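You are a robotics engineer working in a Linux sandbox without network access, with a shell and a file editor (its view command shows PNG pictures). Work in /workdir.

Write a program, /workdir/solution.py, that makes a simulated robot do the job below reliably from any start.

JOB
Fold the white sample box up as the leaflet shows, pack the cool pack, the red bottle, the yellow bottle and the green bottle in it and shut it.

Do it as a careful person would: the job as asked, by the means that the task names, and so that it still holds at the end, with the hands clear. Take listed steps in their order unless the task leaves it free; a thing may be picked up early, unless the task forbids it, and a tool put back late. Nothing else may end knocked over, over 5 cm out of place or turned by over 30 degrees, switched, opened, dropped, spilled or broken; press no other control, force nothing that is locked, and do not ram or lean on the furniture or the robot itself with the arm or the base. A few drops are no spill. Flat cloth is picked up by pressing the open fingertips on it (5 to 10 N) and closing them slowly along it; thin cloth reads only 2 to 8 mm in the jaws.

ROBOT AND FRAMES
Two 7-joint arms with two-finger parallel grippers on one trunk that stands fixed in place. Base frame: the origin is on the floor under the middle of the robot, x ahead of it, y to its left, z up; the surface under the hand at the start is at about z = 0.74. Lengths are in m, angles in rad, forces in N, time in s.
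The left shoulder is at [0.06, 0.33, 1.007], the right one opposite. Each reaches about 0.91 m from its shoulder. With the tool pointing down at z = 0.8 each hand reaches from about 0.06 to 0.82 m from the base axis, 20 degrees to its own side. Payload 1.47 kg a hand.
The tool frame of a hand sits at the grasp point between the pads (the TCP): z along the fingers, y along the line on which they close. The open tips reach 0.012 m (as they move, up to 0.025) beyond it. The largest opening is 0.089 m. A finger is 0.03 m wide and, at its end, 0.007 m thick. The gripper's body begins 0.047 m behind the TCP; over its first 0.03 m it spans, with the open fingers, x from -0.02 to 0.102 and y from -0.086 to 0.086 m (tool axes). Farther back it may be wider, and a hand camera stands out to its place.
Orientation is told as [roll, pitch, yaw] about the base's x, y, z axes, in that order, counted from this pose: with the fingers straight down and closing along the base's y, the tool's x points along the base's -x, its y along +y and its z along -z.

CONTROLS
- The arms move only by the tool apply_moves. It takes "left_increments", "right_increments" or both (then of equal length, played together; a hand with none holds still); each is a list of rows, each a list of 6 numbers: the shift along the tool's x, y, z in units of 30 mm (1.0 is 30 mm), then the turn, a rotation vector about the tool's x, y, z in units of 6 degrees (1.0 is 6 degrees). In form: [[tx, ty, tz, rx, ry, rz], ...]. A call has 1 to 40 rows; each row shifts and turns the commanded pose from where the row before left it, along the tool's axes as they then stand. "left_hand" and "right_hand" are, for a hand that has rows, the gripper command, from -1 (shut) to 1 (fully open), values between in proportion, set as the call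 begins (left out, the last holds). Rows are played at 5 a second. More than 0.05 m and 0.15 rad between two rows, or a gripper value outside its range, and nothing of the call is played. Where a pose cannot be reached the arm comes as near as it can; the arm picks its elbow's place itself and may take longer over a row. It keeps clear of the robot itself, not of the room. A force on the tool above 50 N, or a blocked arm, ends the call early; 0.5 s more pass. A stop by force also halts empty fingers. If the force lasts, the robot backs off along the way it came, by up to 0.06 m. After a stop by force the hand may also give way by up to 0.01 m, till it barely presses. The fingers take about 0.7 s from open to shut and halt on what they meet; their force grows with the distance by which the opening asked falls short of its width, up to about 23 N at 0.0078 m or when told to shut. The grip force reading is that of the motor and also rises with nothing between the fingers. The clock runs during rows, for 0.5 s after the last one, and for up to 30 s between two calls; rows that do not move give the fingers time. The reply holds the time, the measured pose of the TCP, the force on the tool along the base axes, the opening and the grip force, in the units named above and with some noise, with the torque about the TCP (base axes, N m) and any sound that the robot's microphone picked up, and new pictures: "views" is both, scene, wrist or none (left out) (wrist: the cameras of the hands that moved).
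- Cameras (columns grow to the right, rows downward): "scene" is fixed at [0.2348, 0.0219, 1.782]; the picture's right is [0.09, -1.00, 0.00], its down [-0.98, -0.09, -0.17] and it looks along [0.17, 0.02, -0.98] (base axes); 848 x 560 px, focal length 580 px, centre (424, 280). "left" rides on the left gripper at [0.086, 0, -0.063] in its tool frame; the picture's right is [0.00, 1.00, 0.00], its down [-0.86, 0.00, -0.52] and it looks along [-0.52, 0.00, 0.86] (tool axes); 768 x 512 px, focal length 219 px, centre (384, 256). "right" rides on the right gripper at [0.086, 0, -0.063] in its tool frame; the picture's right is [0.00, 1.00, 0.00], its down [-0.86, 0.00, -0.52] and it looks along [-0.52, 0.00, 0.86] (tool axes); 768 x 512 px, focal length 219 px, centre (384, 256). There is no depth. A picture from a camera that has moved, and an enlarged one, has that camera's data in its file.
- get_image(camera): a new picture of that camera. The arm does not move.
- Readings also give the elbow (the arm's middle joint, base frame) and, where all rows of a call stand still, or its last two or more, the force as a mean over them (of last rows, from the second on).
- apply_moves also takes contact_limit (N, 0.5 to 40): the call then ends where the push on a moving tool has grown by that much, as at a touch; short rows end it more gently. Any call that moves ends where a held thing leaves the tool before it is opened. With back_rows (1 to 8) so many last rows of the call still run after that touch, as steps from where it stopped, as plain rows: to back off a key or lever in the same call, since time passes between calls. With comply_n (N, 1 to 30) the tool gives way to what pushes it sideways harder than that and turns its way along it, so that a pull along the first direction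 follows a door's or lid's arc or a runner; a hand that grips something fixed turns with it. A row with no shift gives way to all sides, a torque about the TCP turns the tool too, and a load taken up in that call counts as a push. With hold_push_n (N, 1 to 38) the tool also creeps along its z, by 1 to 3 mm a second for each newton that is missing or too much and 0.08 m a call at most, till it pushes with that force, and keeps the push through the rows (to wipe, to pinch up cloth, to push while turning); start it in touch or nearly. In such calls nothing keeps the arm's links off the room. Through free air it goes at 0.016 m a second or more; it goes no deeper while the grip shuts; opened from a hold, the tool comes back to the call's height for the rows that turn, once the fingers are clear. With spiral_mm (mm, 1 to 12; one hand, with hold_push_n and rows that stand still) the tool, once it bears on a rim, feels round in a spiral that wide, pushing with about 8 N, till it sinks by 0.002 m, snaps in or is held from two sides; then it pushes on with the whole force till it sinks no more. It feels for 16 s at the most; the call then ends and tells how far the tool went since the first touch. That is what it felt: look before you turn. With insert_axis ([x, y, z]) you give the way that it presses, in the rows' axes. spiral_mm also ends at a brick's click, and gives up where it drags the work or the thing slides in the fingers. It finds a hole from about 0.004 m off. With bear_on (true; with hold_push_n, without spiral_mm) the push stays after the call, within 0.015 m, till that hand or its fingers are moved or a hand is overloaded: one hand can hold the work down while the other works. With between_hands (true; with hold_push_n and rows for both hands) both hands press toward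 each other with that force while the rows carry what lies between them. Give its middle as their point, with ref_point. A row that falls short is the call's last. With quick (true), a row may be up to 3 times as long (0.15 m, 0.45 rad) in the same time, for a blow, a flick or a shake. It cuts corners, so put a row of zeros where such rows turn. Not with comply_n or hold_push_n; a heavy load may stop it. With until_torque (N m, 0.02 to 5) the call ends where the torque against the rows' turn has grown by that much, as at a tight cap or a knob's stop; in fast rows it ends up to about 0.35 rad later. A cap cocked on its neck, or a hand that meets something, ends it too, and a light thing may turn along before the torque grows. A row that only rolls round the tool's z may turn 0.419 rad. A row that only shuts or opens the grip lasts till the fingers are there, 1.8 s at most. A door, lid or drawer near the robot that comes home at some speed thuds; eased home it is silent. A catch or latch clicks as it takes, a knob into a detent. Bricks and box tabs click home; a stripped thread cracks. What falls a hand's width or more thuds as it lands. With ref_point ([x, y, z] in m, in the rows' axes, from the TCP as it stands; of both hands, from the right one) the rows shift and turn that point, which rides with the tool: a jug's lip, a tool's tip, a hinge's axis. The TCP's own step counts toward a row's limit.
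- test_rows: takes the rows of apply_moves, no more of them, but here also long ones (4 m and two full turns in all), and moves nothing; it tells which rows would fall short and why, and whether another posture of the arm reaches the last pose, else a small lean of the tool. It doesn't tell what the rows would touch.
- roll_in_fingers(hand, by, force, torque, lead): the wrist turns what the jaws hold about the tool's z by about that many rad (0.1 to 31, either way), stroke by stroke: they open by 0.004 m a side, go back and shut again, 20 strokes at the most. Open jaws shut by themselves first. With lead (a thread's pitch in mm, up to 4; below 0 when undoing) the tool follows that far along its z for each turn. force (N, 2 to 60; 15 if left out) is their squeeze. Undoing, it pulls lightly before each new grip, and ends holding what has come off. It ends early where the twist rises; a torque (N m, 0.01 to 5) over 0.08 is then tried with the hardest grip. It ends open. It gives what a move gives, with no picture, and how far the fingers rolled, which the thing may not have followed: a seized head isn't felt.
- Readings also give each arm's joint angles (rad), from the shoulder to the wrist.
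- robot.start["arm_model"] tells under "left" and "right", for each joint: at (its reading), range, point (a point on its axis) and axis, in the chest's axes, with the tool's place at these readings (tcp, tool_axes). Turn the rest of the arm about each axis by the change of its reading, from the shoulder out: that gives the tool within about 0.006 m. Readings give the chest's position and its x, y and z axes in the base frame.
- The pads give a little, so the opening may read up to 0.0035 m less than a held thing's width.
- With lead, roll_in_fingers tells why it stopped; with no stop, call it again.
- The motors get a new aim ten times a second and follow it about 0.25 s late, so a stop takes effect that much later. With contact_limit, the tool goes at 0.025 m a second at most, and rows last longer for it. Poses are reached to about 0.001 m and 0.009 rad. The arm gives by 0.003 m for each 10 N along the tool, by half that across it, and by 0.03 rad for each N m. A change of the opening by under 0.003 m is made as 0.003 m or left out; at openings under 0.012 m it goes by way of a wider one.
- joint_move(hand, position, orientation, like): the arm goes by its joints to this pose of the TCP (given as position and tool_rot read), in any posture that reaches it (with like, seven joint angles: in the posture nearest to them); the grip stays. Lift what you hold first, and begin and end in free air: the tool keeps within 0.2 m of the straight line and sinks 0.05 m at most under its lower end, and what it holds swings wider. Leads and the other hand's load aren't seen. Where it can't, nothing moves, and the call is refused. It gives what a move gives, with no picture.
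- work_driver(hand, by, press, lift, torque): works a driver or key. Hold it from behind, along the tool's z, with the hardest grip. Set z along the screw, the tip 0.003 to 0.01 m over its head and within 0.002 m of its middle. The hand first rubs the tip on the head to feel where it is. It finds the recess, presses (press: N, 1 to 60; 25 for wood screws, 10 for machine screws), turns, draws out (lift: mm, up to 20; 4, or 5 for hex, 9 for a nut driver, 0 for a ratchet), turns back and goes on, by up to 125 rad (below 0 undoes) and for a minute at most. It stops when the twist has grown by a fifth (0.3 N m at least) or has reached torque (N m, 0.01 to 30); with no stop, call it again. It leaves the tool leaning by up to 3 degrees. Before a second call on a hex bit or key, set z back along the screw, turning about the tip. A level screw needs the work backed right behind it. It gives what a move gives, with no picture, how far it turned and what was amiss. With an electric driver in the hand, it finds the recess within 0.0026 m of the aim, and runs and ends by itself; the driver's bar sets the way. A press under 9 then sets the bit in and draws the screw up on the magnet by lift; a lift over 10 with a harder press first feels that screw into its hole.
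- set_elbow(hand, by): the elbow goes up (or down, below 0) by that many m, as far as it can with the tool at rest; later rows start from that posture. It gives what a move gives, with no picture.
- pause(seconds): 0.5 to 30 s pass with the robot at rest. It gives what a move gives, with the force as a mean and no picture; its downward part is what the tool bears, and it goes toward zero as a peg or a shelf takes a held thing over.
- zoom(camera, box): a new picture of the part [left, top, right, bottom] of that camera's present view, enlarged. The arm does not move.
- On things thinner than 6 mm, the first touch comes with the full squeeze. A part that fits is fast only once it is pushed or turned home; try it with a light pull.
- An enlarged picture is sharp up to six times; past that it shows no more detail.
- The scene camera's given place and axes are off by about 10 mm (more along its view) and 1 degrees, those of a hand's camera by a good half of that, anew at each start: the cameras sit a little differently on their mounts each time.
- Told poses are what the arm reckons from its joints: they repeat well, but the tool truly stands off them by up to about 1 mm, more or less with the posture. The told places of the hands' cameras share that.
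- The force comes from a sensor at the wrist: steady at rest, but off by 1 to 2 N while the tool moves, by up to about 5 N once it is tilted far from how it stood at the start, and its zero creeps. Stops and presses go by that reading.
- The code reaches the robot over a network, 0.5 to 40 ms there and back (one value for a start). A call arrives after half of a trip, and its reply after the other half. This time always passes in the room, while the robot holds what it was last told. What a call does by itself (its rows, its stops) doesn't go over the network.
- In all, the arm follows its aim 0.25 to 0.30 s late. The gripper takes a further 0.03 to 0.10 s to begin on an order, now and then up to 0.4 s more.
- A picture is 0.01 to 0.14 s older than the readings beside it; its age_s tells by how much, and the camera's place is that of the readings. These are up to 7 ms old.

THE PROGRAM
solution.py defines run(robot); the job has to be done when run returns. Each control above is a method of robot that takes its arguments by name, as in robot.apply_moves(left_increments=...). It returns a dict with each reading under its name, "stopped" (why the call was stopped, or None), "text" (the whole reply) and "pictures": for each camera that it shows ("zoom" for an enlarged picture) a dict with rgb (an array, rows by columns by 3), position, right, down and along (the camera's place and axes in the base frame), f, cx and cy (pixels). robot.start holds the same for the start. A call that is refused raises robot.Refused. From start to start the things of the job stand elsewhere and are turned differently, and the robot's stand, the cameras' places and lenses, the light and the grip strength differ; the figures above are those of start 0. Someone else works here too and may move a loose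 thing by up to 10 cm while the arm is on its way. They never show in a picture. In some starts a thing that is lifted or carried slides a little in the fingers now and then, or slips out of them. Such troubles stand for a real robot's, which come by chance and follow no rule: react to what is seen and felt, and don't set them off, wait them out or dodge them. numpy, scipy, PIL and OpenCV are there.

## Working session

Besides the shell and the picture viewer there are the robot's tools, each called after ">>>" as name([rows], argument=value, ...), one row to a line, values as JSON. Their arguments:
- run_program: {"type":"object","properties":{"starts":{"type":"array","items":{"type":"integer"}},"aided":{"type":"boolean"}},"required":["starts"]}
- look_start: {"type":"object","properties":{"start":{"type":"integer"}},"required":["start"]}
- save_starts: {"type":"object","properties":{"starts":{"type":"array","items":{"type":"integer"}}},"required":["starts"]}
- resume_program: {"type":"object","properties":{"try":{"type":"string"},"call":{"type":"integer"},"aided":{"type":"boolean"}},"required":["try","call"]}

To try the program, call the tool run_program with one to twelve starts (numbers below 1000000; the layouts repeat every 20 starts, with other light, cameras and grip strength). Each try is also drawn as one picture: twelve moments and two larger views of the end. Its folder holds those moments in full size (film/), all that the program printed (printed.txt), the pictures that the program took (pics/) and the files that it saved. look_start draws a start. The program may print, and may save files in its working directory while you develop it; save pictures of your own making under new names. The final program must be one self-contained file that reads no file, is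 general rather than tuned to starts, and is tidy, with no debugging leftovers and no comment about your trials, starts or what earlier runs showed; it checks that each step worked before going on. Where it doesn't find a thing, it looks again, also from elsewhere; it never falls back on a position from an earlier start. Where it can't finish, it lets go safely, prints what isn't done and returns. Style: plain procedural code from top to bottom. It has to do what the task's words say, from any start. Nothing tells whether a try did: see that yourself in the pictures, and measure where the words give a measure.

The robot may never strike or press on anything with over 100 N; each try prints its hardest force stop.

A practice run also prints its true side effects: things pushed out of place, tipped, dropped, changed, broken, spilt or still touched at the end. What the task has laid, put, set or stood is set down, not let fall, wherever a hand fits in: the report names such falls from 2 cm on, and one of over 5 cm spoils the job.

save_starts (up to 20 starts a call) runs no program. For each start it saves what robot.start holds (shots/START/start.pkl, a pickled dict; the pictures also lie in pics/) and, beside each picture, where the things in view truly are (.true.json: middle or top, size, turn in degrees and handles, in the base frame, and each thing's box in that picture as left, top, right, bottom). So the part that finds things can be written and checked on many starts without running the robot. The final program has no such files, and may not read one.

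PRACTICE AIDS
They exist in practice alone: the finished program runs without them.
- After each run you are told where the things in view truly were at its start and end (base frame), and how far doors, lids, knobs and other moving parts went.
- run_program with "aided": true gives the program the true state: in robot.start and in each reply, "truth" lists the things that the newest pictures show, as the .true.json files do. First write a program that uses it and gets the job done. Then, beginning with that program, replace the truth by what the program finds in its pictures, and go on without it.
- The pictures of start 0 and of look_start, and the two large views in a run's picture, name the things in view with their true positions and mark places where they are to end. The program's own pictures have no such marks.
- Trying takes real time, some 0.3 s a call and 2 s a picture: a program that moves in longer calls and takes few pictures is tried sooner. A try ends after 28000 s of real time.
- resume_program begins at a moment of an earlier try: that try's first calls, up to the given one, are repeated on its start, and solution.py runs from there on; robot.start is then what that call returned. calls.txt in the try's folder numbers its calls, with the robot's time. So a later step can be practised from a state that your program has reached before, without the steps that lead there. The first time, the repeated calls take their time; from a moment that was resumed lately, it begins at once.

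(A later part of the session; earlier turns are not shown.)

View /tmp/m.png

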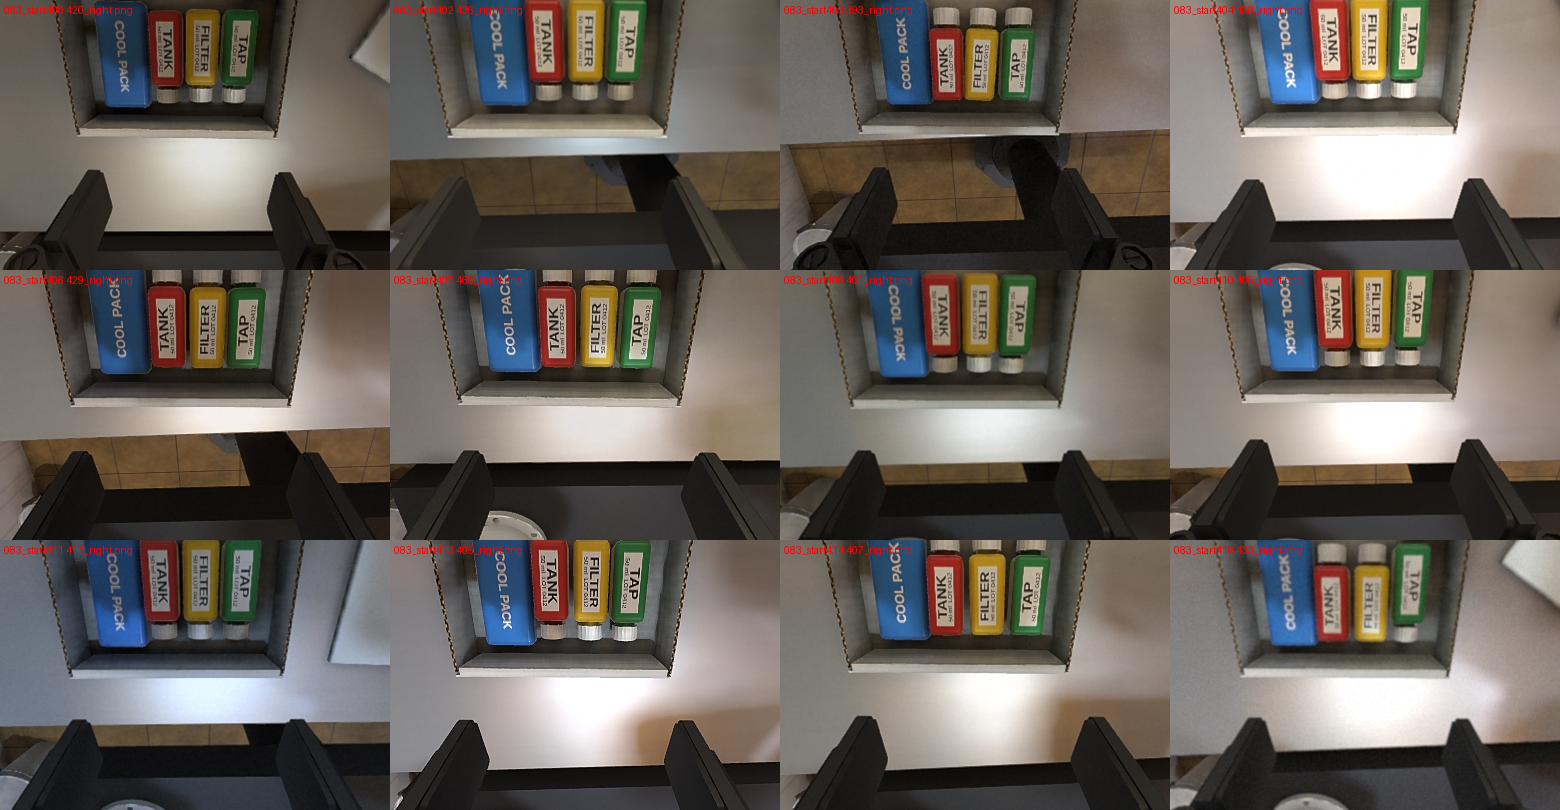

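```bash
cd /workdir && cat src/a_head.py src/d_motion.py src/y_main.py; grep -nE "open\(|import |print\(|truth|sleep" solution.py
```

```text
"""Fold the sample box, pack the cool pack and the three bottles in it and shut it.

Lengths are in mm and angles in degrees, except where the robot is spoken to. Heights count from
the table. The box frame sits under the middle of the box's base: x across, y toward the lid.
"""
import re
from contextlib import suppress
from itertools import product
from types import SimpleNamespace

import cv2
import numpy as np
from scipy import ndimage, sparse
from scipy.optimize import least_squares
from scipy.sparse.csgraph import dijkstra
from scipy.spatial.transform import Rotation

HANDS = ('left', 'right')
EX, EY, UP = np.eye(3)
TOOL_DOWN = np.diag([-1.0, 1.0, -1.0])
CAMERA = np.array([86.0, 0.0, -63.0])
TABLE = 740.0
OPEN = 88.8
CARD = 3.0

S = SimpleNamespace()


class Trouble(Exception):
    """A step could not be done."""


# ---------------------------------------------------------------- geometry

def vec(*values):
    return np.array(values, float)


def unit(v):
    return np.asarray(v, float) / np.linalg.norm(v, axis=-1, keepdims=True)


def cos(degrees):
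    return np.cos(np.radians(degrees))


def sin(degrees):
    return np.sin(np.radians(degrees))


def wrap(degrees):
    return (degrees + 180) % 360 - 180


def turn(axis, degrees):
    x, y, z = axis
    k = np.array([[0, -z, y], [z, 0, -x], [-y, x, 0]])
    return np.eye(3) + sin(degrees) * k + (1 - cos(degrees)) * k @ k


def axes(fingers, side):
    """Tool axes from the way that the fingers point and the side that the camera is on."""
    z = unit(fingers)
    x = unit(side - z * (z @ side))
    return np.stack([x, np.cross(z, x), z], 1)


def tip_reach(gap):
    """How far the fingertips stand out beyond the TCP at this opening."""
    return np.sqrt(55 ** 2 - (gap / 2 - 9) ** 2) - 30.04


# ---------------------------------------------------------------- the arms

JOINT_GIVE = vec(0.9, 0.78, 1.05, 1.25, 0.8, 1.2, 1.0) * 1e-6


def read_pose(reply, hand):
    rot = Rotation.from_euler('xyz', reply[hand + '_tool_rot']).as_matrix() @ TOOL_DOWN
    return 1000 * np.array(reply[hand + '_position']) - UP * TABLE, rot


def read_arm(start, hand):
    model, chest = start['arm_model'][hand], np.array(start['chest axes'])
    origin = 1000 * np.array(start['chest position']) - UP * TABLE
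    return SimpleNamespace(
        at=np.array(model['at']), limits=np.array(model['range']).T,
        points=origin + 1000 * np.array(model['point']) @ chest, axes=unit(np.array(model['axis']) @ chest),
        tcp=origin + 1000 * np.array(model['tcp']) @ chest,
        rot=Rotation.from_matrix((np.array(model['tool_axes']) @ chest).T).as_matrix())


def arm_at(hand, joints):
    """The tool's pose at these joint angles, and the place and direction of each joint's axis."""
    arm, rot, offset = S.arms[hand], np.eye(3), np.zeros(3)
    points, directions = np.zeros((2, 7, 3))
    for k in range(7):
        points[k], directions[k] = rot @ arm.points[k] + offset, rot @ arm.axes[k]
        rot = rot @ turn(arm.axes[k], np.degrees(joints[k] - arm.at[k]))
        offset = points[k] - rot @ arm.points[k]
    return rot @ arm.tcp + offset, rot @ arm.rot, points, directions


def posture_for(hand, pose, out=0):
    """Joint angles that reach the pose with the elbow up and so far out to the left, or None."""
    arm = S.arms[hand]
    bearing = heading(pose[0] - 250 * pose[1][:, 2] - arm.points[0])
    easy = vec(np.radians(bearing) * arm.axes[0][2] + out / 80, -out / 300, -out / 80, 1.8, 0, 1.3, 0)
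    side = toward(bearing + 90)
    for roll in (0, -2, 2):
        joints = easy + roll * np.eye(7)[6]
        for count in range(50):
            position, rot, points, directions = arm_at(hand, joints)
            miss = np.r_[(pose[0] - position) / 1000, 0.2 * Rotation.from_matrix(pose[1] @ rot.T).as_rotvec()]
            slopes = np.vstack([np.cross(directions, position - points).T / 1000, 0.2 * directions.T])
            inverse = slopes.T @ np.linalg.inv(slopes @ slopes.T + 1e-4 * np.eye(6))
            step = inverse @ miss * min(1, 0.1 / np.linalg.norm(miss))
            if count < 35:
                swivel = np.r_[np.cross(directions[:3], points[3] - points[:3]) @ side, np.zeros(4)]
                pull = swivel * (out - (points[3] - points[0]) @ side) / 1e5 if out else 0
                step += (np.eye(7) - inverse @ slopes) @ (
                    pull + (easy - joints) * (0, 0.05, 0.3, 0, 0.1, 0.05, 0.02) * (0.1 if out else 1))
            joints = np.clip(joints + step * 0.4 / max(0.4, abs(step).max()),
                             arm.limits[0] + 0.15, arm.limits[1] - 0.15)
        if np.linalg.norm(miss) < 1e-3 and joints[3] > 0.55:
            return joints
    return None


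def give(hand, wrist=1.0):
    """How far the fingertips yield for each newton, in the box's axes. The wrist's share ends at 25 N."""
    position, rot, points, directions = arm_at(hand, S.last[hand + '_joint angles'])
    levers = np.cross(directions, position + 24 * rot[:, 2] - points).T
    world = levers * JOINT_GIVE @ levers.T + wrist * (0.19 * np.eye(3) + 0.08 * np.outer(rot[:, 2], rot[:, 2]))
    return box_axes().T @ world @ box_axes()


def box_axes():
    return turn(UP, S.box['yaw'])


def on_box(tip, rot, gap=0.0, point=(0, 0), box=None):
    """The pose that puts a point at the level of the fingertips at tip; all in the box's frame."""
    box = box or S.box
    frame = turn(UP, box['yaw'])
    return vec(box['x'], box['y'], 0) + frame @ (tip - rot @ vec(*point, tip_reach(gap))), frame @ rot


def shifted(hand, by):
    position, rot = S.aim[hand]
    return position + box_axes() @ by, rot


def opening(hand):
    return 1000 * S.last[hand + '_finger_gap']


def fingertips(hand):
    position, rot = read_pose(S.last, hand)
    return (position + rot[:, 2] * tip_reach(opening(hand)) - (S.box['x'], S.box['y'], 0)) @ box_axes()


def aimed_tips(hand):
    position, rot = S.aim[hand]
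    return (position + rot[:, 2] * tip_reach(0) - (S.box['x'], S.box['y'], 0)) @ box_axes()


def force(hand):
    return np.array(S.last.get(hand + '_mean force', S.last[hand + '_force'])) @ box_axes()


def other(hand):
    return HANDS[hand == 'left']


def take_reply(reply):
    S.last = reply
    S.clicks += str(reply.get('heard', '')).count('click')
    return reply


def between(a, b, share):
    swing = Rotation.from_matrix(a[1].T @ b[1]).as_rotvec()
    return a[0] + share * (b[0] - a[0]), a[1] @ Rotation.from_rotvec(share * swing).as_matrix()


def increment(a, b):
    swing = Rotation.from_matrix(a[1].T @ b[1]).as_rotvec(degrees=True)
    return np.r_[(b[0] - a[0]) @ a[1] / 30, swing / 6]


def distance(a, b):
    """By how many millimetres and degrees two poses differ."""
    return np.linalg.norm(increment(a, b).reshape(2, 3), axis=1) * (30, 6)


def rows_through(goals, step, swing):
    """Poses for both hands that lead through the goals by at most step and swing at a time."""
    rows = [dict(S.aim)]
    for goal in goals:
        last = rows[-1]
        count = max(1, int(np.ceil(max((distance(last[hand], goal[hand]) / (step, swing)).max()
                                       for hand in goal) - 1e-6)))
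        rows += [{**last, **{hand: between(last[hand], goal[hand], (n + 1) / count) for hand in goal}}
                 for n in range(count)]
    return rows


def move(paths, grips=None, step=30, swing=7, settle=0, touch=None, carrying=False):
    """Take the hands through their poses together and set the openings in grips. True if the end
    was reached, False if a touch or a lost load came first."""
    grips = grips or {}
    paths = {hand: [path] if isinstance(path, tuple) else list(path) for hand, path in paths.items()}
    paths.update({hand: [S.aim[hand]] for hand in grips if hand not in paths})
    goals = [{hand: path[min(k, len(path) - 1)] for hand, path in paths.items()}
             for k in range(max(map(len, paths.values())) + settle)]
    moving, end = list(paths), goals[-1]
    for _ in range(16):
        rows = rows_through(goals, step, swing)
        order = {hand + '_increments': [increment(a[hand], b[hand]).tolist() for a, b in zip(rows, rows[1:41])]
                 for hand in moving}
        order.update({hand + '_hand': float(np.clip(2 * gap / OPEN - 1, -1, 1)) for hand, gap in grips.items()})
        if touch:
            order['contact_limit'] = touch
        reply = take_reply(S.robot.apply_moves(**order))
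        short = re.findall(r'(left|right) hand out of reach\D*(\d+)', reply['text'])
        if reply['stopped']:
            S.aim, moving = {hand: read_pose(reply, hand) for hand in HANDS}, HANDS
            lost = 'left the tool' in reply['stopped']
            if not lost and not touch:
                raise Trouble('an arm was stopped: ' + reply['stopped'])
            if carrying or not lost:
                return False
            row = re.search(r'row (\d+)', reply['stopped'])
            goals = rows[min(int(row[1]) if row else 40, len(rows) - 1):]
            continue
        done = int(short[0][1]) if short else min(40, len(rows) - 1)
        S.aim, goals = {**rows[done], **{hand: read_pose(reply, hand) for hand, _ in short}}, rows[done + 1:]
        if not goals:
            break
    if goals or any((distance(S.aim[hand], end[hand]) > (8, 5)).any() for hand in end):
        raise Trouble('an arm fell short of where it had to be')
    return True


def go(hand, path, gap=None, **how):
    return move({hand: path}, None if gap is None else {hand: gap}, **how)


def grip(hand, gap, settle=3):
    move({}, {hand: gap}, settle=settle)


def lower(hand, pose):
    """Go down gently to a pose in free air."""
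    if not go(hand, pose, step=20, settle=2, touch=6):
        go(hand, shifted(hand, UP * 25))
        raise Trouble(f'the {hand} hand met something on its way down')


def swing_to(hand, pose, out=0):
    """Go by the joints to a pose high above the table, with the elbow up; by rows where that cannot be."""
    joints = posture_for(hand, pose, out)
    try:
        reply = joints is not None and take_reply(S.robot.joint_move(
            hand=hand, position=((pose[0] + UP * TABLE) / 1000).tolist(), like=joints.tolist(),
            orientation=Rotation.from_matrix(pose[1] @ TOOL_DOWN).as_euler('xyz').tolist()))
    except S.robot.Refused:
        reply = None
    if not reply:
        travel({hand: pose}, 150)
    elif reply['stopped']:
        S.aim = {hand: read_pose(reply, hand) for hand in HANDS}
        raise Trouble('an arm was stopped: ' + reply['stopped'])
    else:
        S.aim[hand] = pose


def heading(v):
    return np.degrees(np.arctan2(v[1], v[0]))


def toward(degrees):
    return vec(cos(degrees), sin(degrees), 0)


def roll_of(hand, pose):
    """How far the camera's side is turned from pointing away from the shoulder."""
    side = pose[1][:, 0] - pose[1][2, 0] * (pose[1][:, 2] - UP) / (pose[1][2, 2] - 1)
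    return wrap(heading(side) - heading(pose[0] - S.arms[hand].points[0]))


def way_to(hand, pose, clear):
    """Poses that take a hand up to where its fingertips are clear, across and down to pose, without
    turning its wrist through the limit."""
    start, end = ((position + UP * max(0, clear + 24 - position[2]), rot) for position, rot in (S.aim[hand], pose))
    middle = between(start, end, 0.5)
    if abs(roll_of(hand, end) - roll_of(hand, start)) > 150:
        roll = (roll_of(hand, end) + roll_of(hand, start)) / 2
        middle = middle[0], axes(-UP, toward(heading(middle[0] - S.arms[hand].points[0]) + roll))
    return [start, middle, end, pose]


def travel(poses, clear, grips=None):
    move({hand: way_to(hand, pose, clear) for hand, pose in poses.items()}, grips, step=35, swing=8, settle=1)


def fly(hand, pose, gap, out=0):
    """Go high over everything to a pose, and set the elbow right before coming down."""
    path = way_to(hand, pose, 170)
    go(hand, path[:-1], gap, step=35, swing=8)
    swing_to(hand, path[-2], out)
    go(hand, pose, settle=1)


def let_go():
    """Set down what is carried, loosen the fingers and draw both hands back and up."""
    if S.load and opening('right') > 20:
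        position, rot = S.aim['right']
        go('right', (vec(*position[:2], 0), rot), step=20, touch=3, carrying=True)
    S.load = False
    for hand in HANDS:
        if opening(hand) > 0.5:
            grip(hand, min(OPEN, opening(hand) + 10))
    paths = {}
    for hand, (position, rot) in S.aim.items():
        back = position - 50 * rot[:, 2] * (position[2] < 220)
        paths[hand] = [(back, rot), (vec(*back[:2], max(back[2], 150)), rot)]
    move(paths, step=15)


def work(step, look, done, tries=4):
    """Do a step and look at what came of it, till it is done. After a mishap, let go first."""
    reason = 'the card does not stay as it was put'
    for _ in range(tries):
        try:
            step()
        except Trouble as trouble:
            reason = str(trouble)
            let_go()
        look()
        if done():
            return
    raise Trouble(reason)


# ---------------------------------------------------------------- the job

JOB = (('laying the blank out', lay_out),
       ('folding the sides up', fold_sides),
       ('folding the front ears in', fold_front_ears),
       ('raising the front wall and locking it', fold_front),
       ('folding the back ears in', fold_back_ears),
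       ('raising the back wall and folding the wings and the flap in', fold_lid),
       ('packing the cool pack and the bottles', pack),
       ('shutting the box', shut))


def begin(robot):
    S.robot, S.last, S.clicks, S.load = robot, robot.start, 0, False
    S.box, S.locked, S.things, S.laid, S.spots = None, {}, {}, {}, []
    S.mounts, S.mount_doubt = {(hand, k): 0.0 for hand in HANDS for k in range(6)}, 5
    S.arms = {hand: read_arm(robot.start, hand) for hand in HANDS}
    S.aim = {hand: read_pose(robot.start, hand) for hand in HANDS}
    S.views = [make_view(robot.start, hand) for hand in HANDS]


def run(robot):
    begin(robot)
    for count, (_, step) in enumerate(JOB):
        try:
            step()
        except (Trouble, robot.Refused) as trouble:
            print(f'Stopped, since {trouble}. Not done:', '; '.join(words for words, _ in JOB[count:]))
            with suppress(Trouble, robot.Refused):
                let_go()
            return
    print('The box is folded, packed and shut.')
6:import re
7:from contextlib import suppress
8:from itertools import product
9:from types import SimpleNamespace
11:import cv2
12:import numpy as np
13:from scipy import ndimage, sparse
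14:from scipy.optimize import least_squares
15:from scipy.sparse.csgraph import dijkstra
16:from scipy.spatial.transform import Rotation
1535:def footprint(name):
1653:    return on_tray(footprint(earlier[-1]))[:, 0].max() + 4 if earlier else -77
1709:    x, y, z = on_tray(footprint(name)).T
1888:            print(f'Stopped, since {trouble}. Not done:', '; '.join(words for words, _ in JOB[count:]))
1892:    print('The box is folded, packed and shut.')
```

>>> run_program(starts=[501,505,509,512,515,516,517,519])

```text
start 501: the program ran to its end; ended at 752 s after 381 calls; force stops 0; side effects: none; picture: runs/084_start501/film.png
truly, at the start (base frame, m): white sample box middle [0.434, 0.331, 0.741], turned -46.0 degrees; cool pack middle [0.482, -0.095, 0.758], turned 27.0 degrees; white sample box inside top [0.435, 0.332, 0.743], turned -46.0 degrees; red bottle middle [0.407, -0.2, 0.763], turned 27.0 degrees; yellow bottle middle [0.38, -0.146, 0.763], turned 27.0 degrees; green bottle middle [0.353, -0.092, 0.763], turned 27.0 degrees; white sample board middle [0.428, -0.122, 0.744], turned 27.0 degrees; white sample box right front ear middle [0.45, 0.182, 0.741], turned to -0.0 degrees (shut 90.0, open 0.0); white sample box wall top middle [0.351, 0.25, 0.741], turned to -0.0 degrees (shut 90.0, open 0.0); white sample box front wall middle [0.369, 0.268, 0.741], turned to -0.0 degrees (shut 90.0, open 0.0); white sample box inner wall middle [0.334, 0.233, 0.741], turned to 0.0 degrees (shut 90.0, open 0.0); white sample box right side middle [0.517, 0.247, 0.741], turned to 0.0 degrees (shut 90.0, open 0.0); white sample box right back ear middle [0.581, 0.31, 0.741], turned to 0.0 degrees (shut 90.0, open 0.0); white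 sample box left front ear middle [0.285, 0.351, 0.741], turned to -0.0 degrees (shut 90.0, open 0.0); white sample box back wall middle [0.499, 0.395, 0.741], turned to -0.0 degrees (shut 90.0, open 0.0); white sample box left side middle [0.351, 0.416, 0.741], turned to 0.0 degrees (shut 90.0, open 0.0)
truly, at the end (base frame, m): white sample box inside top [0.417, 0.222, 0.743], turned -91.0 degrees; white sample box wall top middle [0.35, 0.223, 0.785], turned to 86.5 degrees (shut 90.0, open 0.0); white sample box lid middle [0.423, 0.222, 0.785], turned to 92.7 degrees (shut 90.0, open 0.0); white sample box lid flap middle [0.358, 0.223, 0.768], turned to 86.7 degrees (shut 90.0, open 0.0); white sample box inner wall middle [0.354, 0.223, 0.764], turned to 92.5 degrees (shut 90.0, open 0.0); white sample box front wall middle [0.346, 0.223, 0.763], turned to 89.3 degrees (shut 90.0, open 0.0); white sample box right lid wing middle [0.419, 0.129, 0.769], turned to 87.2 degrees (shut 90.0, open 0.0); white sample box left lid wing middle [0.421, 0.315, 0.769], turned to 87.2 degrees (shut 90.0, open 0.0); white sample box right side middle [0.415, 0.125, 0.763], turned to 89.0 degrees (shut 90.0, open 0.0); white sample box left side middle [0.417, 0.319, 0.763], turned to 89.0 degrees (shut 90.0, open 0.0); white sample box back wall middle [0.486, 0.221, 0.763], turned to 87.0 degrees (shut 90.0, open 0.0); white sample box left back ear middle [0.483, 0.294, 0.763], turned to 89.4 degrees (shut 90.0, open 0.0); white sample board middle [0.428, -0.122, 0.744], turned 27.0 degrees
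truly, parts that move: white sample box right front ear turns from 90 (shut) to 0 (open) degrees: -0 at the start, -10.2 to 168.1 on the way, 89.5 at the end; white sample box wall top turns from 90 (shut) to 0 (open) degrees: -0 at the start, -0 to 98 on the way, 86.5 at the end; white sample box front wall turns from 90 (shut) to 0 (open) degrees: -0 at the start, -0 to 91.8 on the way, 89.3 at the end; white sample box inner wall turns from 90 (shut) to 0 (open) degrees: 0 at the start, 0 to 102 on the way, 92.5 at the end; white sample box right side turns from 90 (shut) to 0 (open) degrees: 0 at the start, 0 to 139.8 on the way, 89 at the end; white sample box right back ear turns from 90 (shut) to 0 (open) degrees: 0 at the start, -10.2 to 172 on the way, 89.2 at the end; white sample box left front ear turns from 90 (shut) to 0 (open) degrees: -0 at the start, -17.6 to 170.3 on the way, 89.5 at the end; white sample box back wall turns from 90 (shut) to 0 (open) degrees: -0 at the start, -0.1 to 87 on the way, 87 at the end
The box is folded, packed and shut.

start 505: the program ran to its end; ended at 797 s after 389 calls; force stops 0; side effects: none; picture: runs/084_start505/film.png
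truly, at the start (base frame, m): white sample box middle [0.487, 0.222, 0.741], turned 17.0 degrees; cool pack middle [0.451, -0.051, 0.758], turned -177.0 degrees; white sample box inside top [0.487, 0.223, 0.743], turned 17.0 degrees; red bottle middle [0.56, 0.015, 0.763], turned -177.0 degrees; yellow bottle middle [0.564, -0.045, 0.763], turned -177.0 degrees; green bottle middle [0.567, -0.105, 0.763], turned -177.0 degrees; white sample board middle [0.51, -0.048, 0.744], turned -177.0 degrees; white sample box back wall middle [0.461, 0.309, 0.741], turned to -0.0 degrees (shut 90.0, open 0.0); white sample box left side middle [0.374, 0.188, 0.741], turned to 0.0 degrees (shut 90.0, open 0.0); white sample box left back ear middle [0.349, 0.274, 0.741], turned to 0.0 degrees (shut 90.0, open 0.0); white sample box front wall middle [0.513, 0.135, 0.741], turned to -0.0 degrees (shut 90.0, open 0.0); white sample box lid middle [0.437, 0.391, 0.741], turned to 0.0 degrees (shut 90.0, open 0.0); white sample box left front ear middle [0.401, 0.099, 0.741], turned to -0.0 degrees (shut 90.0, open 0.0); white sample box left lid wing middle [0.332, 0.362, 0.741], turned to 0.0 degrees (shut 90.0, open 0.0); white sample box wall top middle [0.521, 0.111, 0.741], turned to -0.0 degrees (shut 90.0, open 0.0); white sample box right side middle [0.601, 0.256, 0.741], turned to 0.0 degrees (shut 90.0, open 0.0)
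truly, at the end (base frame, m): white sample box wall top middle [0.349, 0.225, 0.785], turned to 84.1 degrees (shut 90.0, open 0.0); white sample box lid middle [0.422, 0.223, 0.785], turned to 92.6 degrees (shut 90.0, open 0.0); white sample box lid flap middle [0.357, 0.225, 0.768], turned to 86.8 degrees (shut 90.0, open 0.0); white sample box inner wall middle [0.353, 0.225, 0.764], turned to 94.9 degrees (shut 90.0, open 0.0); white sample box front wall middle [0.346, 0.225, 0.763], turned to 89.3 degrees (shut 90.0, open 0.0); white sample box right lid wing middle [0.417, 0.131, 0.769], turned to 87.4 degrees (shut 90.0, open 0.0); white sample box right side middle [0.412, 0.127, 0.763], turned to 89.6 degrees (shut 90.0, open 0.0); white sample box left lid wing middle [0.422, 0.316, 0.769], turned to 87.2 degrees (shut 90.0, open 0.0); white sample box left side middle [0.417, 0.32, 0.763], turned to 89.0 degrees (shut 90.0, open 0.0); white sample box back wall middle [0.485, 0.222, 0.763], turned to 87.0 degrees (shut 90.0, open 0.0); white sample box left back ear middle [0.483, 0.294, 0.763], turned to 89.4 degrees (shut 90.0, open 0.0); white sample board middle [0.51, -0.048, 0.744], turned -177.0 degrees
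truly, parts that move: white sample box back wall turns from 90 (shut) to 0 (open) degrees: -0 at the start, -0.5 to 88.7 on the way, 87 at the end; white sample box left side turns from 90 (shut) to 0 (open) degrees: 0 at the start, 0 to 144.2 on the way, 89 at the end; white sample box left back ear turns from 90 (shut) to 0 (open) degrees: 0 at the start, -20.6 to 172 on the way, 89.4 at the end; white sample box front wall turns from 90 (shut) to 0 (open) degrees: -0 at the start, -0 to 91.7 on the way, 89.3 at the end; white sample box lid turns from 90 (shut) to 0 (open) degrees: 0 at the start, -0.1 to 92.6 on the way, 92.6 at the end; white sample box left front ear turns from 90 (shut) to 0 (open) degrees: -0 at the start, -20.6 to 168.1 on the way, 89.5 at the end; white sample box left lid wing turns from 90 (shut) to 0 (open) degrees: 0 at the start, -0.4 to 104.9 on the way, 87.2 at the end; white sample box wall top turns from 90 (shut) to 0 (open) degrees: -0 at the start, -0 to 97.9 on the way, 84.1 at the end
The box is folded, packed and shut.

start 509: the program ran to its end; ended at 766 s after 403 calls; force stops 0; side effects: none; picture: runs/084_start509/film.png
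truly, at the start (base frame, m): white sample box middle [0.365, 0.367, 0.741], turned -39.0 degrees; cool pack middle [0.432, -0.023, 0.758], turned 73.0 degrees; white sample box inside top [0.367, 0.369, 0.743], turned -39.0 degrees; red bottle middle [0.457, -0.149, 0.763], turned 73.0 degrees; yellow bottle middle [0.4, -0.132, 0.763], turned 73.0 degrees; green bottle middle [0.342, -0.115, 0.763], turned 73.0 degrees; white sample board middle [0.415, -0.081, 0.744], turned 73.0 degrees; white sample box right back ear middle [0.514, 0.363, 0.741], turned to 0.0 degrees (shut 90.0, open 0.0); white sample box right lid wing middle [0.562, 0.438, 0.741], turned to 0.0 degrees (shut 90.0, open 0.0); white sample box back wall middle [0.423, 0.438, 0.741], turned to -0.0 degrees (shut 90.0, open 0.0); white sample box lid middle [0.476, 0.504, 0.741], turned to 0.0 degrees (shut 90.0, open 0.0); white sample box right side middle [0.457, 0.293, 0.741], turned to 0.0 degrees (shut 90.0, open 0.0); white sample box lid flap middle [0.527, 0.567, 0.741], turned to 0.0 degrees (shut 90.0, open 0.0); white sample box left back ear middle [0.331, 0.511, 0.741], turned to 0.0 degrees (shut 90.0, open 0.0); white sample box left lid wing middle [0.394, 0.574, 0.741], turned to 0.0 degrees (shut 90.0, open 0.0); white sample box right front ear middle [0.399, 0.221, 0.741], turned to -0.0 degrees (shut 90.0, open 0.0)
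truly, at the end (base frame, m): white sample box inside top [0.378, 0.229, 0.743], turned -93.0 degrees; white sample box wall top middle [0.311, 0.232, 0.785], turned to 87.2 degrees (shut 90.0, open 0.0); white sample box lid middle [0.384, 0.229, 0.784], turned to 93.4 degrees (shut 90.0, open 0.0); white sample box lid flap middle [0.319, 0.232, 0.766], turned to 86.1 degrees (shut 90.0, open 0.0); white sample box inner wall middle [0.314, 0.232, 0.764], turned to 91.8 degrees (shut 90.0, open 0.0); white sample box front wall middle [0.307, 0.232, 0.763], turned to 89.3 degrees (shut 90.0, open 0.0); white sample box right lid wing middle [0.377, 0.136, 0.768], turned to 87.4 degrees (shut 90.0, open 0.0); white sample box right side middle [0.372, 0.132, 0.763], turned to 89.4 degrees (shut 90.0, open 0.0); white sample box left lid wing middle [0.385, 0.321, 0.768], turned to 87.3 degrees (shut 90.0, open 0.0); white sample box left side middle [0.381, 0.326, 0.763], turned to 89.1 degrees (shut 90.0, open 0.0); white sample box back wall middle [0.447, 0.226, 0.763], turned to 87.0 degrees (shut 90.0, open 0.0); white sample box left back ear middle [0.446, 0.298, 0.763], turned to 89.3 degrees (shut 90.0, open 0.0); white sample board middle [0.415, -0.081, 0.744], turned 73.0 degrees
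truly, parts that move: white sample box right back ear turns from 90 (shut) to 0 (open) degrees: 0 at the start, -13.2 to 172 on the way, 90 at the end; white sample box right lid wing turns from 90 (shut) to 0 (open) degrees: 0 at the start, -0.8 to 103.8 on the way, 87.4 at the end; white sample box back wall turns from 90 (shut) to 0 (open) degrees: -0 at the start, -0.4 to 89.9 on the way, 87 at the end; white sample box lid turns from 90 (shut) to 0 (open) degrees: 0 at the start, -0.2 to 93.4 on the way, 93.4 at the end; white sample box right side turns from 90 (shut) to 0 (open) degrees: 0 at the start, 0 to 141.2 on the way, 89.4 at the end; white sample box lid flap turns from 90 (shut) to 0 (open) degrees: 0 at the start, -0.2 to 107.7 on the way, 86.1 at the end; white sample box left back ear turns from 90 (shut) to 0 (open) degrees: 0 at the start, -18.1 to 172 on the way, 89.3 at the end; white sample box left lid wing turns from 90 (shut) to 0 (open) degrees: 0 at the start, -1.4 to 106.6 on the way, 87.3 at the end
The box is folded, packed and shut.

start 512: the program ran to its end; ended at 808 s after 450 calls; force stops 0; side effects: yellow bottle was let fall 4 cm into its place; picture: runs/084_start512/film.png
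truly, at the start (base frame, m): white sample box middle [0.602, 0.259, 0.741], turned -110.0 degrees; cool pack middle [0.492, -0.123, 0.758], turned -77.0 degrees; white sample box inside top [0.604, 0.259, 0.743], turned -110.0 degrees; red bottle middle [0.408, -0.026, 0.763], turned -77.0 degrees; yellow bottle middle [0.467, -0.013, 0.763], turned -77.0 degrees; green bottle middle [0.525, 0.001, 0.763], turned -77.0 degrees; white sample board middle [0.479, -0.065, 0.744], turned -77.0 degrees; white sample box inner wall middle [0.471, 0.308, 0.741], turned to 0.0 degrees (shut 90.0, open 0.0); white sample box right front ear middle [0.474, 0.181, 0.741], turned to -0.0 degrees (shut 90.0, open 0.0); white sample box wall top middle [0.494, 0.299, 0.741], turned to -0.0 degrees (shut 90.0, open 0.0); white sample box front wall middle [0.517, 0.291, 0.741], turned to -0.0 degrees (shut 90.0, open 0.0); white sample box right side middle [0.561, 0.148, 0.741], turned to 0.0 degrees (shut 90.0, open 0.0); white sample box left front ear middle [0.556, 0.402, 0.741], turned to -0.0 degrees (shut 90.0, open 0.0); white sample box left side middle [0.643, 0.37, 0.741], turned to 0.0 degrees (shut 90.0, open 0.0); white sample box right back ear middle [0.646, 0.117, 0.741], turned to 0.0 degrees (shut 90.0, open 0.0); white sample box back wall middle [0.687, 0.228, 0.741], turned to -0.0 degrees (shut 90.0, open 0.0)
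truly, at the end (base frame, m): white sample box middle [0.46, 0.218, 0.741], turned -93.0 degrees; cool pack middle [0.466, 0.27, 0.753], turned -92.0 degrees; white sample box inside top [0.462, 0.218, 0.743], turned -93.0 degrees; red bottle middle [0.463, 0.23, 0.758], turned -2.0 degrees; yellow bottle middle [0.441, 0.042, 0.763], turned -79.0 degrees; green bottle middle [0.525, 0.001, 0.763], turned -77.0 degrees; white sample box wall top middle [0.394, 0.221, 0.785], turned to 87.6 degrees (shut 90.0, open 0.0); white sample box inner wall middle [0.398, 0.221, 0.764], turned to 91.4 degrees (shut 90.0, open 0.0); white sample box front wall middle [0.391, 0.221, 0.763], turned to 89.3 degrees (shut 90.0, open 0.0); white sample box right side middle [0.456, 0.121, 0.763], turned to 89.4 degrees (shut 90.0, open 0.0); white sample box left side middle [0.465, 0.315, 0.763], turned to 89.0 degrees (shut 90.0, open 0.0); white sample box right back ear middle [0.523, 0.143, 0.763], turned to 90.3 degrees (shut 90.0, open 0.0); white sample box left back ear middle [0.529, 0.287, 0.763], turned to 89.6 degrees (shut 90.0, open 0.0); white sample box back wall middle [0.547, 0.214, 0.755], turned to 37.1 degrees (shut 90.0, open 0.0); white sample box left lid wing middle [0.614, 0.313, 0.818], turned to 50.0 degrees (shut 90.0, open 0.0); white sample box lid middle [0.615, 0.211, 0.806], turned to -0.1 degrees (shut 90.0, open 0.0)
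truly, parts that move: white sample box inner wall turns from 90 (shut) to 0 (open) degrees: 0 at the start, 0 to 109.5 on the way, 91.4 at the end; white sample box right front ear turns from 90 (shut) to 0 (open) degrees: -0 at the start, -8.5 to 167.8 on the way, 89.5 at the end; white sample box wall top turns from 90 (shut) to 0 (open) degrees: -0 at the start, -0 to 97.6 on the way, 87.6 at the end; white sample box front wall turns from 90 (shut) to 0 (open) degrees: -0 at the start, -0 to 91.6 on the way, 89.3 at the end; white sample box right side turns from 90 (shut) to 0 (open) degrees: 0 at the start, 0 to 138.9 on the way, 89.4 at the end; white sample box left front ear turns from 90 (shut) to 0 (open) degrees: -0 at the start, -16.8 to 168.9 on the way, 89.5 at the end; white sample box left side turns from 90 (shut) to 0 (open) degrees: 0 at the start, 0 to 142.6 on the way, 89 at the end; white sample box right back ear turns from 90 (shut) to 0 (open) degrees: 0 at the start, -8.4 to 172 on the way, 90.3 at the end
Stopped, since the fingers do not get round the yellow bottle. Not done: packing the cool pack and the bottles; shutting the box

start 515: the program ran to its end; ended at 832 s after 393 calls; force stops 0; side effects: none; picture: runs/084_start515/film.png
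truly, at the start (base frame, m): white sample box middle [0.571, 0.177, 0.741], turned 20.0 degrees; cool pack middle [0.581, -0.122, 0.758], turned 49.0 degrees; white sample box inside top [0.571, 0.178, 0.743], turned 20.0 degrees; red bottle middle [0.551, -0.247, 0.763], turned 49.0 degrees; yellow bottle middle [0.506, -0.207, 0.763], turned 49.0 degrees; green bottle middle [0.461, -0.168, 0.763], turned 49.0 degrees; white sample board middle [0.541, -0.167, 0.744], turned 49.0 degrees; white sample box left side middle [0.461, 0.136, 0.741], turned to 0.0 degrees (shut 90.0, open 0.0); white sample box left front ear middle [0.493, 0.049, 0.741], turned to -0.0 degrees (shut 90.0, open 0.0); white sample box left back ear middle [0.43, 0.22, 0.741], turned to 0.0 degrees (shut 90.0, open 0.0); white sample box front wall middle [0.603, 0.092, 0.741], turned to -0.0 degrees (shut 90.0, open 0.0); white sample box wall top middle [0.612, 0.068, 0.741], turned to -0.0 degrees (shut 90.0, open 0.0); white sample box left lid wing middle [0.408, 0.307, 0.741], turned to 0.0 degrees (shut 90.0, open 0.0); white sample box inner wall middle [0.62, 0.046, 0.741], turned to 0.0 degrees (shut 90.0, open 0.0); white sample box back wall middle [0.54, 0.262, 0.741], turned to -0.0 degrees (shut 90.0, open 0.0); white sample box lid middle [0.51, 0.342, 0.741], turned to 0.0 degrees (shut 90.0, open 0.0)
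truly, at the end (base frame, m): white sample box inside top [0.42, 0.219, 0.743], turned -91.0 degrees; white sample box wall top middle [0.353, 0.22, 0.785], turned to 85.1 degrees (shut 90.0, open 0.0); white sample box lid middle [0.426, 0.219, 0.785], turned to 92.5 degrees (shut 90.0, open 0.0); white sample box lid flap middle [0.361, 0.22, 0.768], turned to 86.8 degrees (shut 90.0, open 0.0); white sample box inner wall middle [0.356, 0.22, 0.764], turned to 93.9 degrees (shut 90.0, open 0.0); white sample box front wall middle [0.349, 0.221, 0.763], turned to 89.3 degrees (shut 90.0, open 0.0); white sample box right lid wing middle [0.422, 0.127, 0.769], turned to 87.3 degrees (shut 90.0, open 0.0); white sample box right side middle [0.417, 0.123, 0.763], turned to 89.0 degrees (shut 90.0, open 0.0); white sample box left lid wing middle [0.424, 0.312, 0.769], turned to 87.2 degrees (shut 90.0, open 0.0); white sample box left side middle [0.42, 0.316, 0.763], turned to 89.0 degrees (shut 90.0, open 0.0); white sample box back wall middle [0.489, 0.218, 0.763], turned to 87.0 degrees (shut 90.0, open 0.0); white sample box left back ear middle [0.486, 0.291, 0.763], turned to 89.4 degrees (shut 90.0, open 0.0); white sample board middle [0.541, -0.167, 0.744], turned 49.0 degrees
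truly, parts that move: white sample box left side turns from 90 (shut) to 0 (open) degrees: 0 at the start, 0 to 142.6 on the way, 89 at the end; white sample box left front ear turns from 90 (shut) to 0 (open) degrees: -0 at the start, -16.8 to 169.1 on the way, 89.5 at the end; white sample box left back ear turns from 90 (shut) to 0 (open) degrees: 0 at the start, -16.7 to 172 on the way, 89.4 at the end; white sample box front wall turns from 90 (shut) to 0 (open) degrees: -0 at the start, -0 to 91.6 on the way, 89.3 at the end; white sample box wall top turns from 90 (shut) to 0 (open) degrees: -0 at the start, -0 to 96.8 on the way, 85.1 at the end; white sample box left lid wing turns from 90 (shut) to 0 (open) degrees: 0 at the start, -1 to 103.7 on the way, 87.2 at the end; white sample box inner wall turns from 90 (shut) to 0 (open) degrees: 0 at the start, 0 to 102.1 on the way, 93.9 at the end; white sample box back wall turns from 90 (shut) to 0 (open) degrees: -0 at the start, -0.3 to 89.7 on the way, 87 at the end
The box is folded, packed and shut.

start 516: the program ran to its end; ended at 747 s after 389 calls; force stops 0; side effects: none; picture: runs/084_start516/film.png
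truly, at the start (base frame, m): white sample box middle [0.554, 0.208, 0.741], turned -11.0 degrees; cool pack middle [0.429, -0.19, 0.758], turned -136.0 degrees; white sample box inside top [0.554, 0.21, 0.743], turned -11.0 degrees; red bottle middle [0.47, -0.068, 0.763], turned -136.0 degrees; yellow bottle middle [0.512, -0.111, 0.763], turned -136.0 degrees; green bottle middle [0.553, -0.155, 0.763], turned -136.0 degrees; white sample board middle [0.473, -0.148, 0.744], turned -136.0 degrees; white sample box left front ear middle [0.42, 0.141, 0.741], turned to -0.0 degrees (shut 90.0, open 0.0); white sample box left side middle [0.438, 0.232, 0.741], turned to 0.0 degrees (shut 90.0, open 0.0); white sample box front wall middle [0.536, 0.119, 0.741], turned to -0.0 degrees (shut 90.0, open 0.0); white sample box wall top middle [0.531, 0.095, 0.741], turned to -0.0 degrees (shut 90.0, open 0.0); white sample box inner wall middle [0.526, 0.071, 0.741], turned to 0.0 degrees (shut 90.0, open 0.0); white sample box left back ear middle [0.456, 0.32, 0.741], turned to 0.0 degrees (shut 90.0, open 0.0); white sample box back wall middle [0.572, 0.297, 0.741], turned to -0.0 degrees (shut 90.0, open 0.0); white sample box right front ear middle [0.651, 0.094, 0.741], turned to -0.0 degrees (shut 90.0, open 0.0); white sample box right side middle [0.67, 0.185, 0.741], turned to 0.0 degrees (shut 90.0, open 0.0)
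truly, at the end (base frame, m): white sample box middle [0.412, 0.223, 0.741], turned -94.0 degrees; white sample box wall top middle [0.346, 0.227, 0.785], turned to 86.4 degrees (shut 90.0, open 0.0); white sample box lid middle [0.419, 0.222, 0.785], turned to 92.4 degrees (shut 90.0, open 0.0); white sample box lid flap middle [0.355, 0.227, 0.769], turned to 86.9 degrees (shut 90.0, open 0.0); white sample box inner wall middle [0.35, 0.227, 0.764], turned to 92.6 degrees (shut 90.0, open 0.0); white sample box front wall middle [0.343, 0.228, 0.763], turned to 89.3 degrees (shut 90.0, open 0.0); white sample box right lid wing middle [0.41, 0.13, 0.769], turned to 87.2 degrees (shut 90.0, open 0.0); white sample box left lid wing middle [0.423, 0.315, 0.769], turned to 87.2 degrees (shut 90.0, open 0.0); white sample box right side middle [0.405, 0.126, 0.763], turned to 89.0 degrees (shut 90.0, open 0.0); white sample box left side middle [0.419, 0.319, 0.763], turned to 89.0 degrees (shut 90.0, open 0.0); white sample box back wall middle [0.482, 0.217, 0.763], turned to 87.0 degrees (shut 90.0, open 0.0); white sample box left back ear middle [0.483, 0.29, 0.763], turned to 89.4 degrees (shut 90.0, open 0.0); white sample board middle [0.473, -0.148, 0.744], turned -136.0 degrees
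truly, parts that move: white sample box left front ear turns from 90 (shut) to 0 (open) degrees: -0 at the start, -20.1 to 170.5 on the way, 89.5 at the end; white sample box left side turns from 90 (shut) to 0 (open) degrees: 0 at the start, 0 to 144 on the way, 89 at the end; white sample box front wall turns from 90 (shut) to 0 (open) degrees: -0 at the start, -0 to 91.7 on the way, 89.3 at the end; white sample box wall top turns from 90 (shut) to 0 (open) degrees: -0 at the start, -0 to 97.9 on the way, 86.4 at the end; white sample box inner wall turns from 90 (shut) to 0 (open) degrees: 0 at the start, 0 to 102.5 on the way, 92.6 at the end; white sample box left back ear turns from 90 (shut) to 0 (open) degrees: 0 at the start, -20 to 172 on the way, 89.4 at the end; white sample box back wall turns from 90 (shut) to 0 (open) degrees: -0 at the start, -0.3 to 87 on the way, 87 at the end; white sample box right front ear turns from 90 (shut) to 0 (open) degrees: -0 at the start, -9.8 to 167 on the way, 89.5 at the end
The box is folded, packed and shut.

start 517: the program ran to its end; ended at 827 s after 399 calls; force stops 0; side effects: none; picture: runs/084_start517/film.png
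truly, at the start (base frame, m): white sample box middle [0.502, 0.218, 0.741], turned -125.0 degrees; cool pack middle [0.529, -0.137, 0.758], turned 82.0 degrees; white sample box inside top [0.503, 0.217, 0.743], turned -125.0 degrees; red bottle middle [0.572, -0.258, 0.763], turned 82.0 degrees; yellow bottle middle [0.513, -0.249, 0.763], turned 82.0 degrees; green bottle middle [0.453, -0.24, 0.763], turned 82.0 degrees; white sample box right side middle [0.435, 0.121, 0.741], turned to 0.0 degrees (shut 90.0, open 0.0); white sample box right front ear middle [0.358, 0.174, 0.741], turned to -0.0 degrees (shut 90.0, open 0.0); white sample box right back ear middle [0.509, 0.07, 0.741], turned to 0.0 degrees (shut 90.0, open 0.0); white sample box front wall middle [0.427, 0.27, 0.741], turned to -0.0 degrees (shut 90.0, open 0.0); white sample box wall top middle [0.407, 0.284, 0.741], turned to -0.0 degrees (shut 90.0, open 0.0); white sample box back wall middle [0.577, 0.167, 0.741], turned to -0.0 degrees (shut 90.0, open 0.0); white sample board middle [0.52, -0.196, 0.744], turned 82.0 degrees; white sample box inner wall middle [0.387, 0.298, 0.741], turned to 0.0 degrees (shut 90.0, open 0.0); white sample box right lid wing middle [0.588, 0.028, 0.741], turned to 0.0 degrees (shut 90.0, open 0.0); white sample box left side middle [0.569, 0.316, 0.741], turned to 0.0 degrees (shut 90.0, open 0.0)
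truly, at the end (base frame, m): white sample box inside top [0.413, 0.224, 0.743], turned -91.0 degrees; white sample box wall top middle [0.345, 0.225, 0.785], turned to 84.1 degrees (shut 90.0, open 0.0); white sample box lid middle [0.419, 0.224, 0.785], turned to 92.8 degrees (shut 90.0, open 0.0); white sample box lid flap middle [0.354, 0.225, 0.768], turned to 86.6 degrees (shut 90.0, open 0.0); white sample box inner wall middle [0.349, 0.225, 0.764], turned to 94.9 degrees (shut 90.0, open 0.0); white sample box front wall middle [0.342, 0.225, 0.763], turned to 89.3 degrees (shut 90.0, open 0.0); white sample box right lid wing middle [0.414, 0.131, 0.769], turned to 87.4 degrees (shut 90.0, open 0.0); white sample box right side middle [0.41, 0.128, 0.763], turned to 89.7 degrees (shut 90.0, open 0.0); white sample box left lid wing middle [0.417, 0.317, 0.769], turned to 87.3 degrees (shut 90.0, open 0.0); white sample box left side middle [0.413, 0.321, 0.763], turned to 89.0 degrees (shut 90.0, open 0.0); white sample box back wall middle [0.482, 0.223, 0.763], turned to 87.0 degrees (shut 90.0, open 0.0); white sample box left back ear middle [0.479, 0.295, 0.763], turned to 89.4 degrees (shut 90.0, open 0.0); blue work t-shirt middle [0.705, 0.718, 0.784], its own corners (two of the hem, then the upper outer ends) [[0.799, 0.727, 0.745], [0.694, 0.699, 0.742], [0.785, 0.847, 0.752], [0.774, 0.658, 0.741]], the middle of its top edge [0.594, 0.75, 0.745], 12% lying open
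truly, parts that move: white sample box right side turns from 90 (shut) to 0 (open) degrees: 0 at the start, 0 to 139.4 on the way, 89.7 at the end; white sample box right front ear turns from 90 (shut) to 0 (open) degrees: -0 at the start, -9.6 to 166.4 on the way, 89.5 at the end; white sample box right back ear turns from 90 (shut) to 0 (open) degrees: 0 at the start, -9.6 to 172 on the way, 90.1 at the end; white sample box front wall turns from 90 (shut) to 0 (open) degrees: -0 at the start, -0 to 91.7 on the way, 89.3 at the end; white sample box wall top turns from 90 (shut) to 0 (open) degrees: -0 at the start, -0 to 97.9 on the way, 84.1 at the end; white sample box back wall turns from 90 (shut) to 0 (open) degrees: -0 at the start, -0.2 to 88.4 on the way, 87 at the end; white sample box inner wall turns from 90 (shut) to 0 (open) degrees: 0 at the start, 0 to 100.2 on the way, 94.9 at the end; white sample box right lid wing turns from 90 (shut) to 0 (open) degrees: 0 at the start, -0.6 to 112.5 on the way, 87.4 at the end
The box is folded, packed and shut.

start 519: the program ran to its end; ended at 821 s after 425 calls; force stops 0; side effects: none; picture: runs/084_start519/film.png
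truly, at the start (base frame, m): white sample box middle [0.583, 0.316, 0.741], turned -55.0 degrees; cool pack middle [0.669, -0.09, 0.758], turned 2.0 degrees; white sample box inside top [0.585, 0.317, 0.743], turned -55.0 degrees; red bottle middle [0.558, -0.155, 0.763], turned 2.0 degrees; yellow bottle middle [0.556, -0.095, 0.763], turned 2.0 degrees; green bottle middle [0.554, -0.035, 0.763], turned 2.0 degrees; white sample box inner wall middle [0.468, 0.237, 0.741], turned to 0.0 degrees (shut 90.0, open 0.0); white sample box wall top middle [0.488, 0.251, 0.741], turned to -0.0 degrees (shut 90.0, open 0.0); white sample box front wall middle [0.509, 0.265, 0.741], turned to -0.0 degrees (shut 90.0, open 0.0); white sample box left front ear middle [0.44, 0.36, 0.741], turned to -0.0 degrees (shut 90.0, open 0.0); white sample box right front ear middle [0.574, 0.167, 0.741], turned to -0.0 degrees (shut 90.0, open 0.0); white sample box left side middle [0.516, 0.414, 0.741], turned to 0.0 degrees (shut 90.0, open 0.0); white sample box right side middle [0.651, 0.219, 0.741], turned to 0.0 degrees (shut 90.0, open 0.0); white sample box back wall middle [0.658, 0.368, 0.741], turned to -0.0 degrees (shut 90.0, open 0.0); white sample board middle [0.609, -0.093, 0.744], turned 2.0 degrees; white sample box left back ear middle [0.59, 0.465, 0.741], turned to 0.0 degrees (shut 90.0, open 0.0)
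truly, at the end (base frame, m): white sample box inside top [0.453, 0.217, 0.743], turned -91.0 degrees; white sample box wall top middle [0.385, 0.218, 0.785], turned to 85.8 degrees (shut 90.0, open 0.0); white sample box lid middle [0.458, 0.217, 0.785], turned to 92.5 degrees (shut 90.0, open 0.0); white sample box lid flap middle [0.394, 0.218, 0.768], turned to 86.8 degrees (shut 90.0, open 0.0); white sample box inner wall middle [0.389, 0.218, 0.764], turned to 93.2 degrees (shut 90.0, open 0.0); white sample box front wall middle [0.382, 0.218, 0.763], turned to 89.3 degrees (shut 90.0, open 0.0); white sample box right lid wing middle [0.454, 0.124, 0.769], turned to 87.2 degrees (shut 90.0, open 0.0); white sample box left lid wing middle [0.457, 0.309, 0.769], turned to 87.2 degrees (shut 90.0, open 0.0); white sample box right side middle [0.45, 0.12, 0.763], turned to 89.0 degrees (shut 90.0, open 0.0); white sample box left side middle [0.453, 0.314, 0.763], turned to 89.0 degrees (shut 90.0, open 0.0); white sample box back wall middle [0.521, 0.216, 0.763], turned to 87.0 degrees (shut 90.0, open 0.0); white sample box left back ear middle [0.518, 0.288, 0.763], turned to 89.4 degrees (shut 90.0, open 0.0); white sample board middle [0.609, -0.093, 0.744], turned 2.0 degrees
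truly, parts that move: white sample box inner wall turns from 90 (shut) to 0 (open) degrees: 0 at the start, 0 to 101.4 on the way, 93.2 at the end; white sample box wall top turns from 90 (shut) to 0 (open) degrees: -0 at the start, -0 to 97.5 on the way, 85.8 at the end; white sample box front wall turns from 90 (shut) to 0 (open) degrees: -0 at the start, -0 to 91.7 on the way, 89.3 at the end; white sample box left front ear turns from 90 (shut) to 0 (open) degrees: -0 at the start, -19.3 to 167.5 on the way, 89.5 at the end; white sample box right front ear turns from 90 (shut) to 0 (open) degrees: -0 at the start, -8.8 to 166.3 on the way, 89.5 at the end; white sample box left side turns from 90 (shut) to 0 (open) degrees: 0 at the start, 0 to 143.7 on the way, 89 at the end; white sample box right side turns from 90 (shut) to 0 (open) degrees: 0 at the start, 0 to 139.1 on the way, 89 at the end; white sample box back wall turns from 90 (shut) to 0 (open) degrees: -0 at the start, -0.8 to 90.6 on the way, 87 at the end
The box is folded, packed and shut.
```

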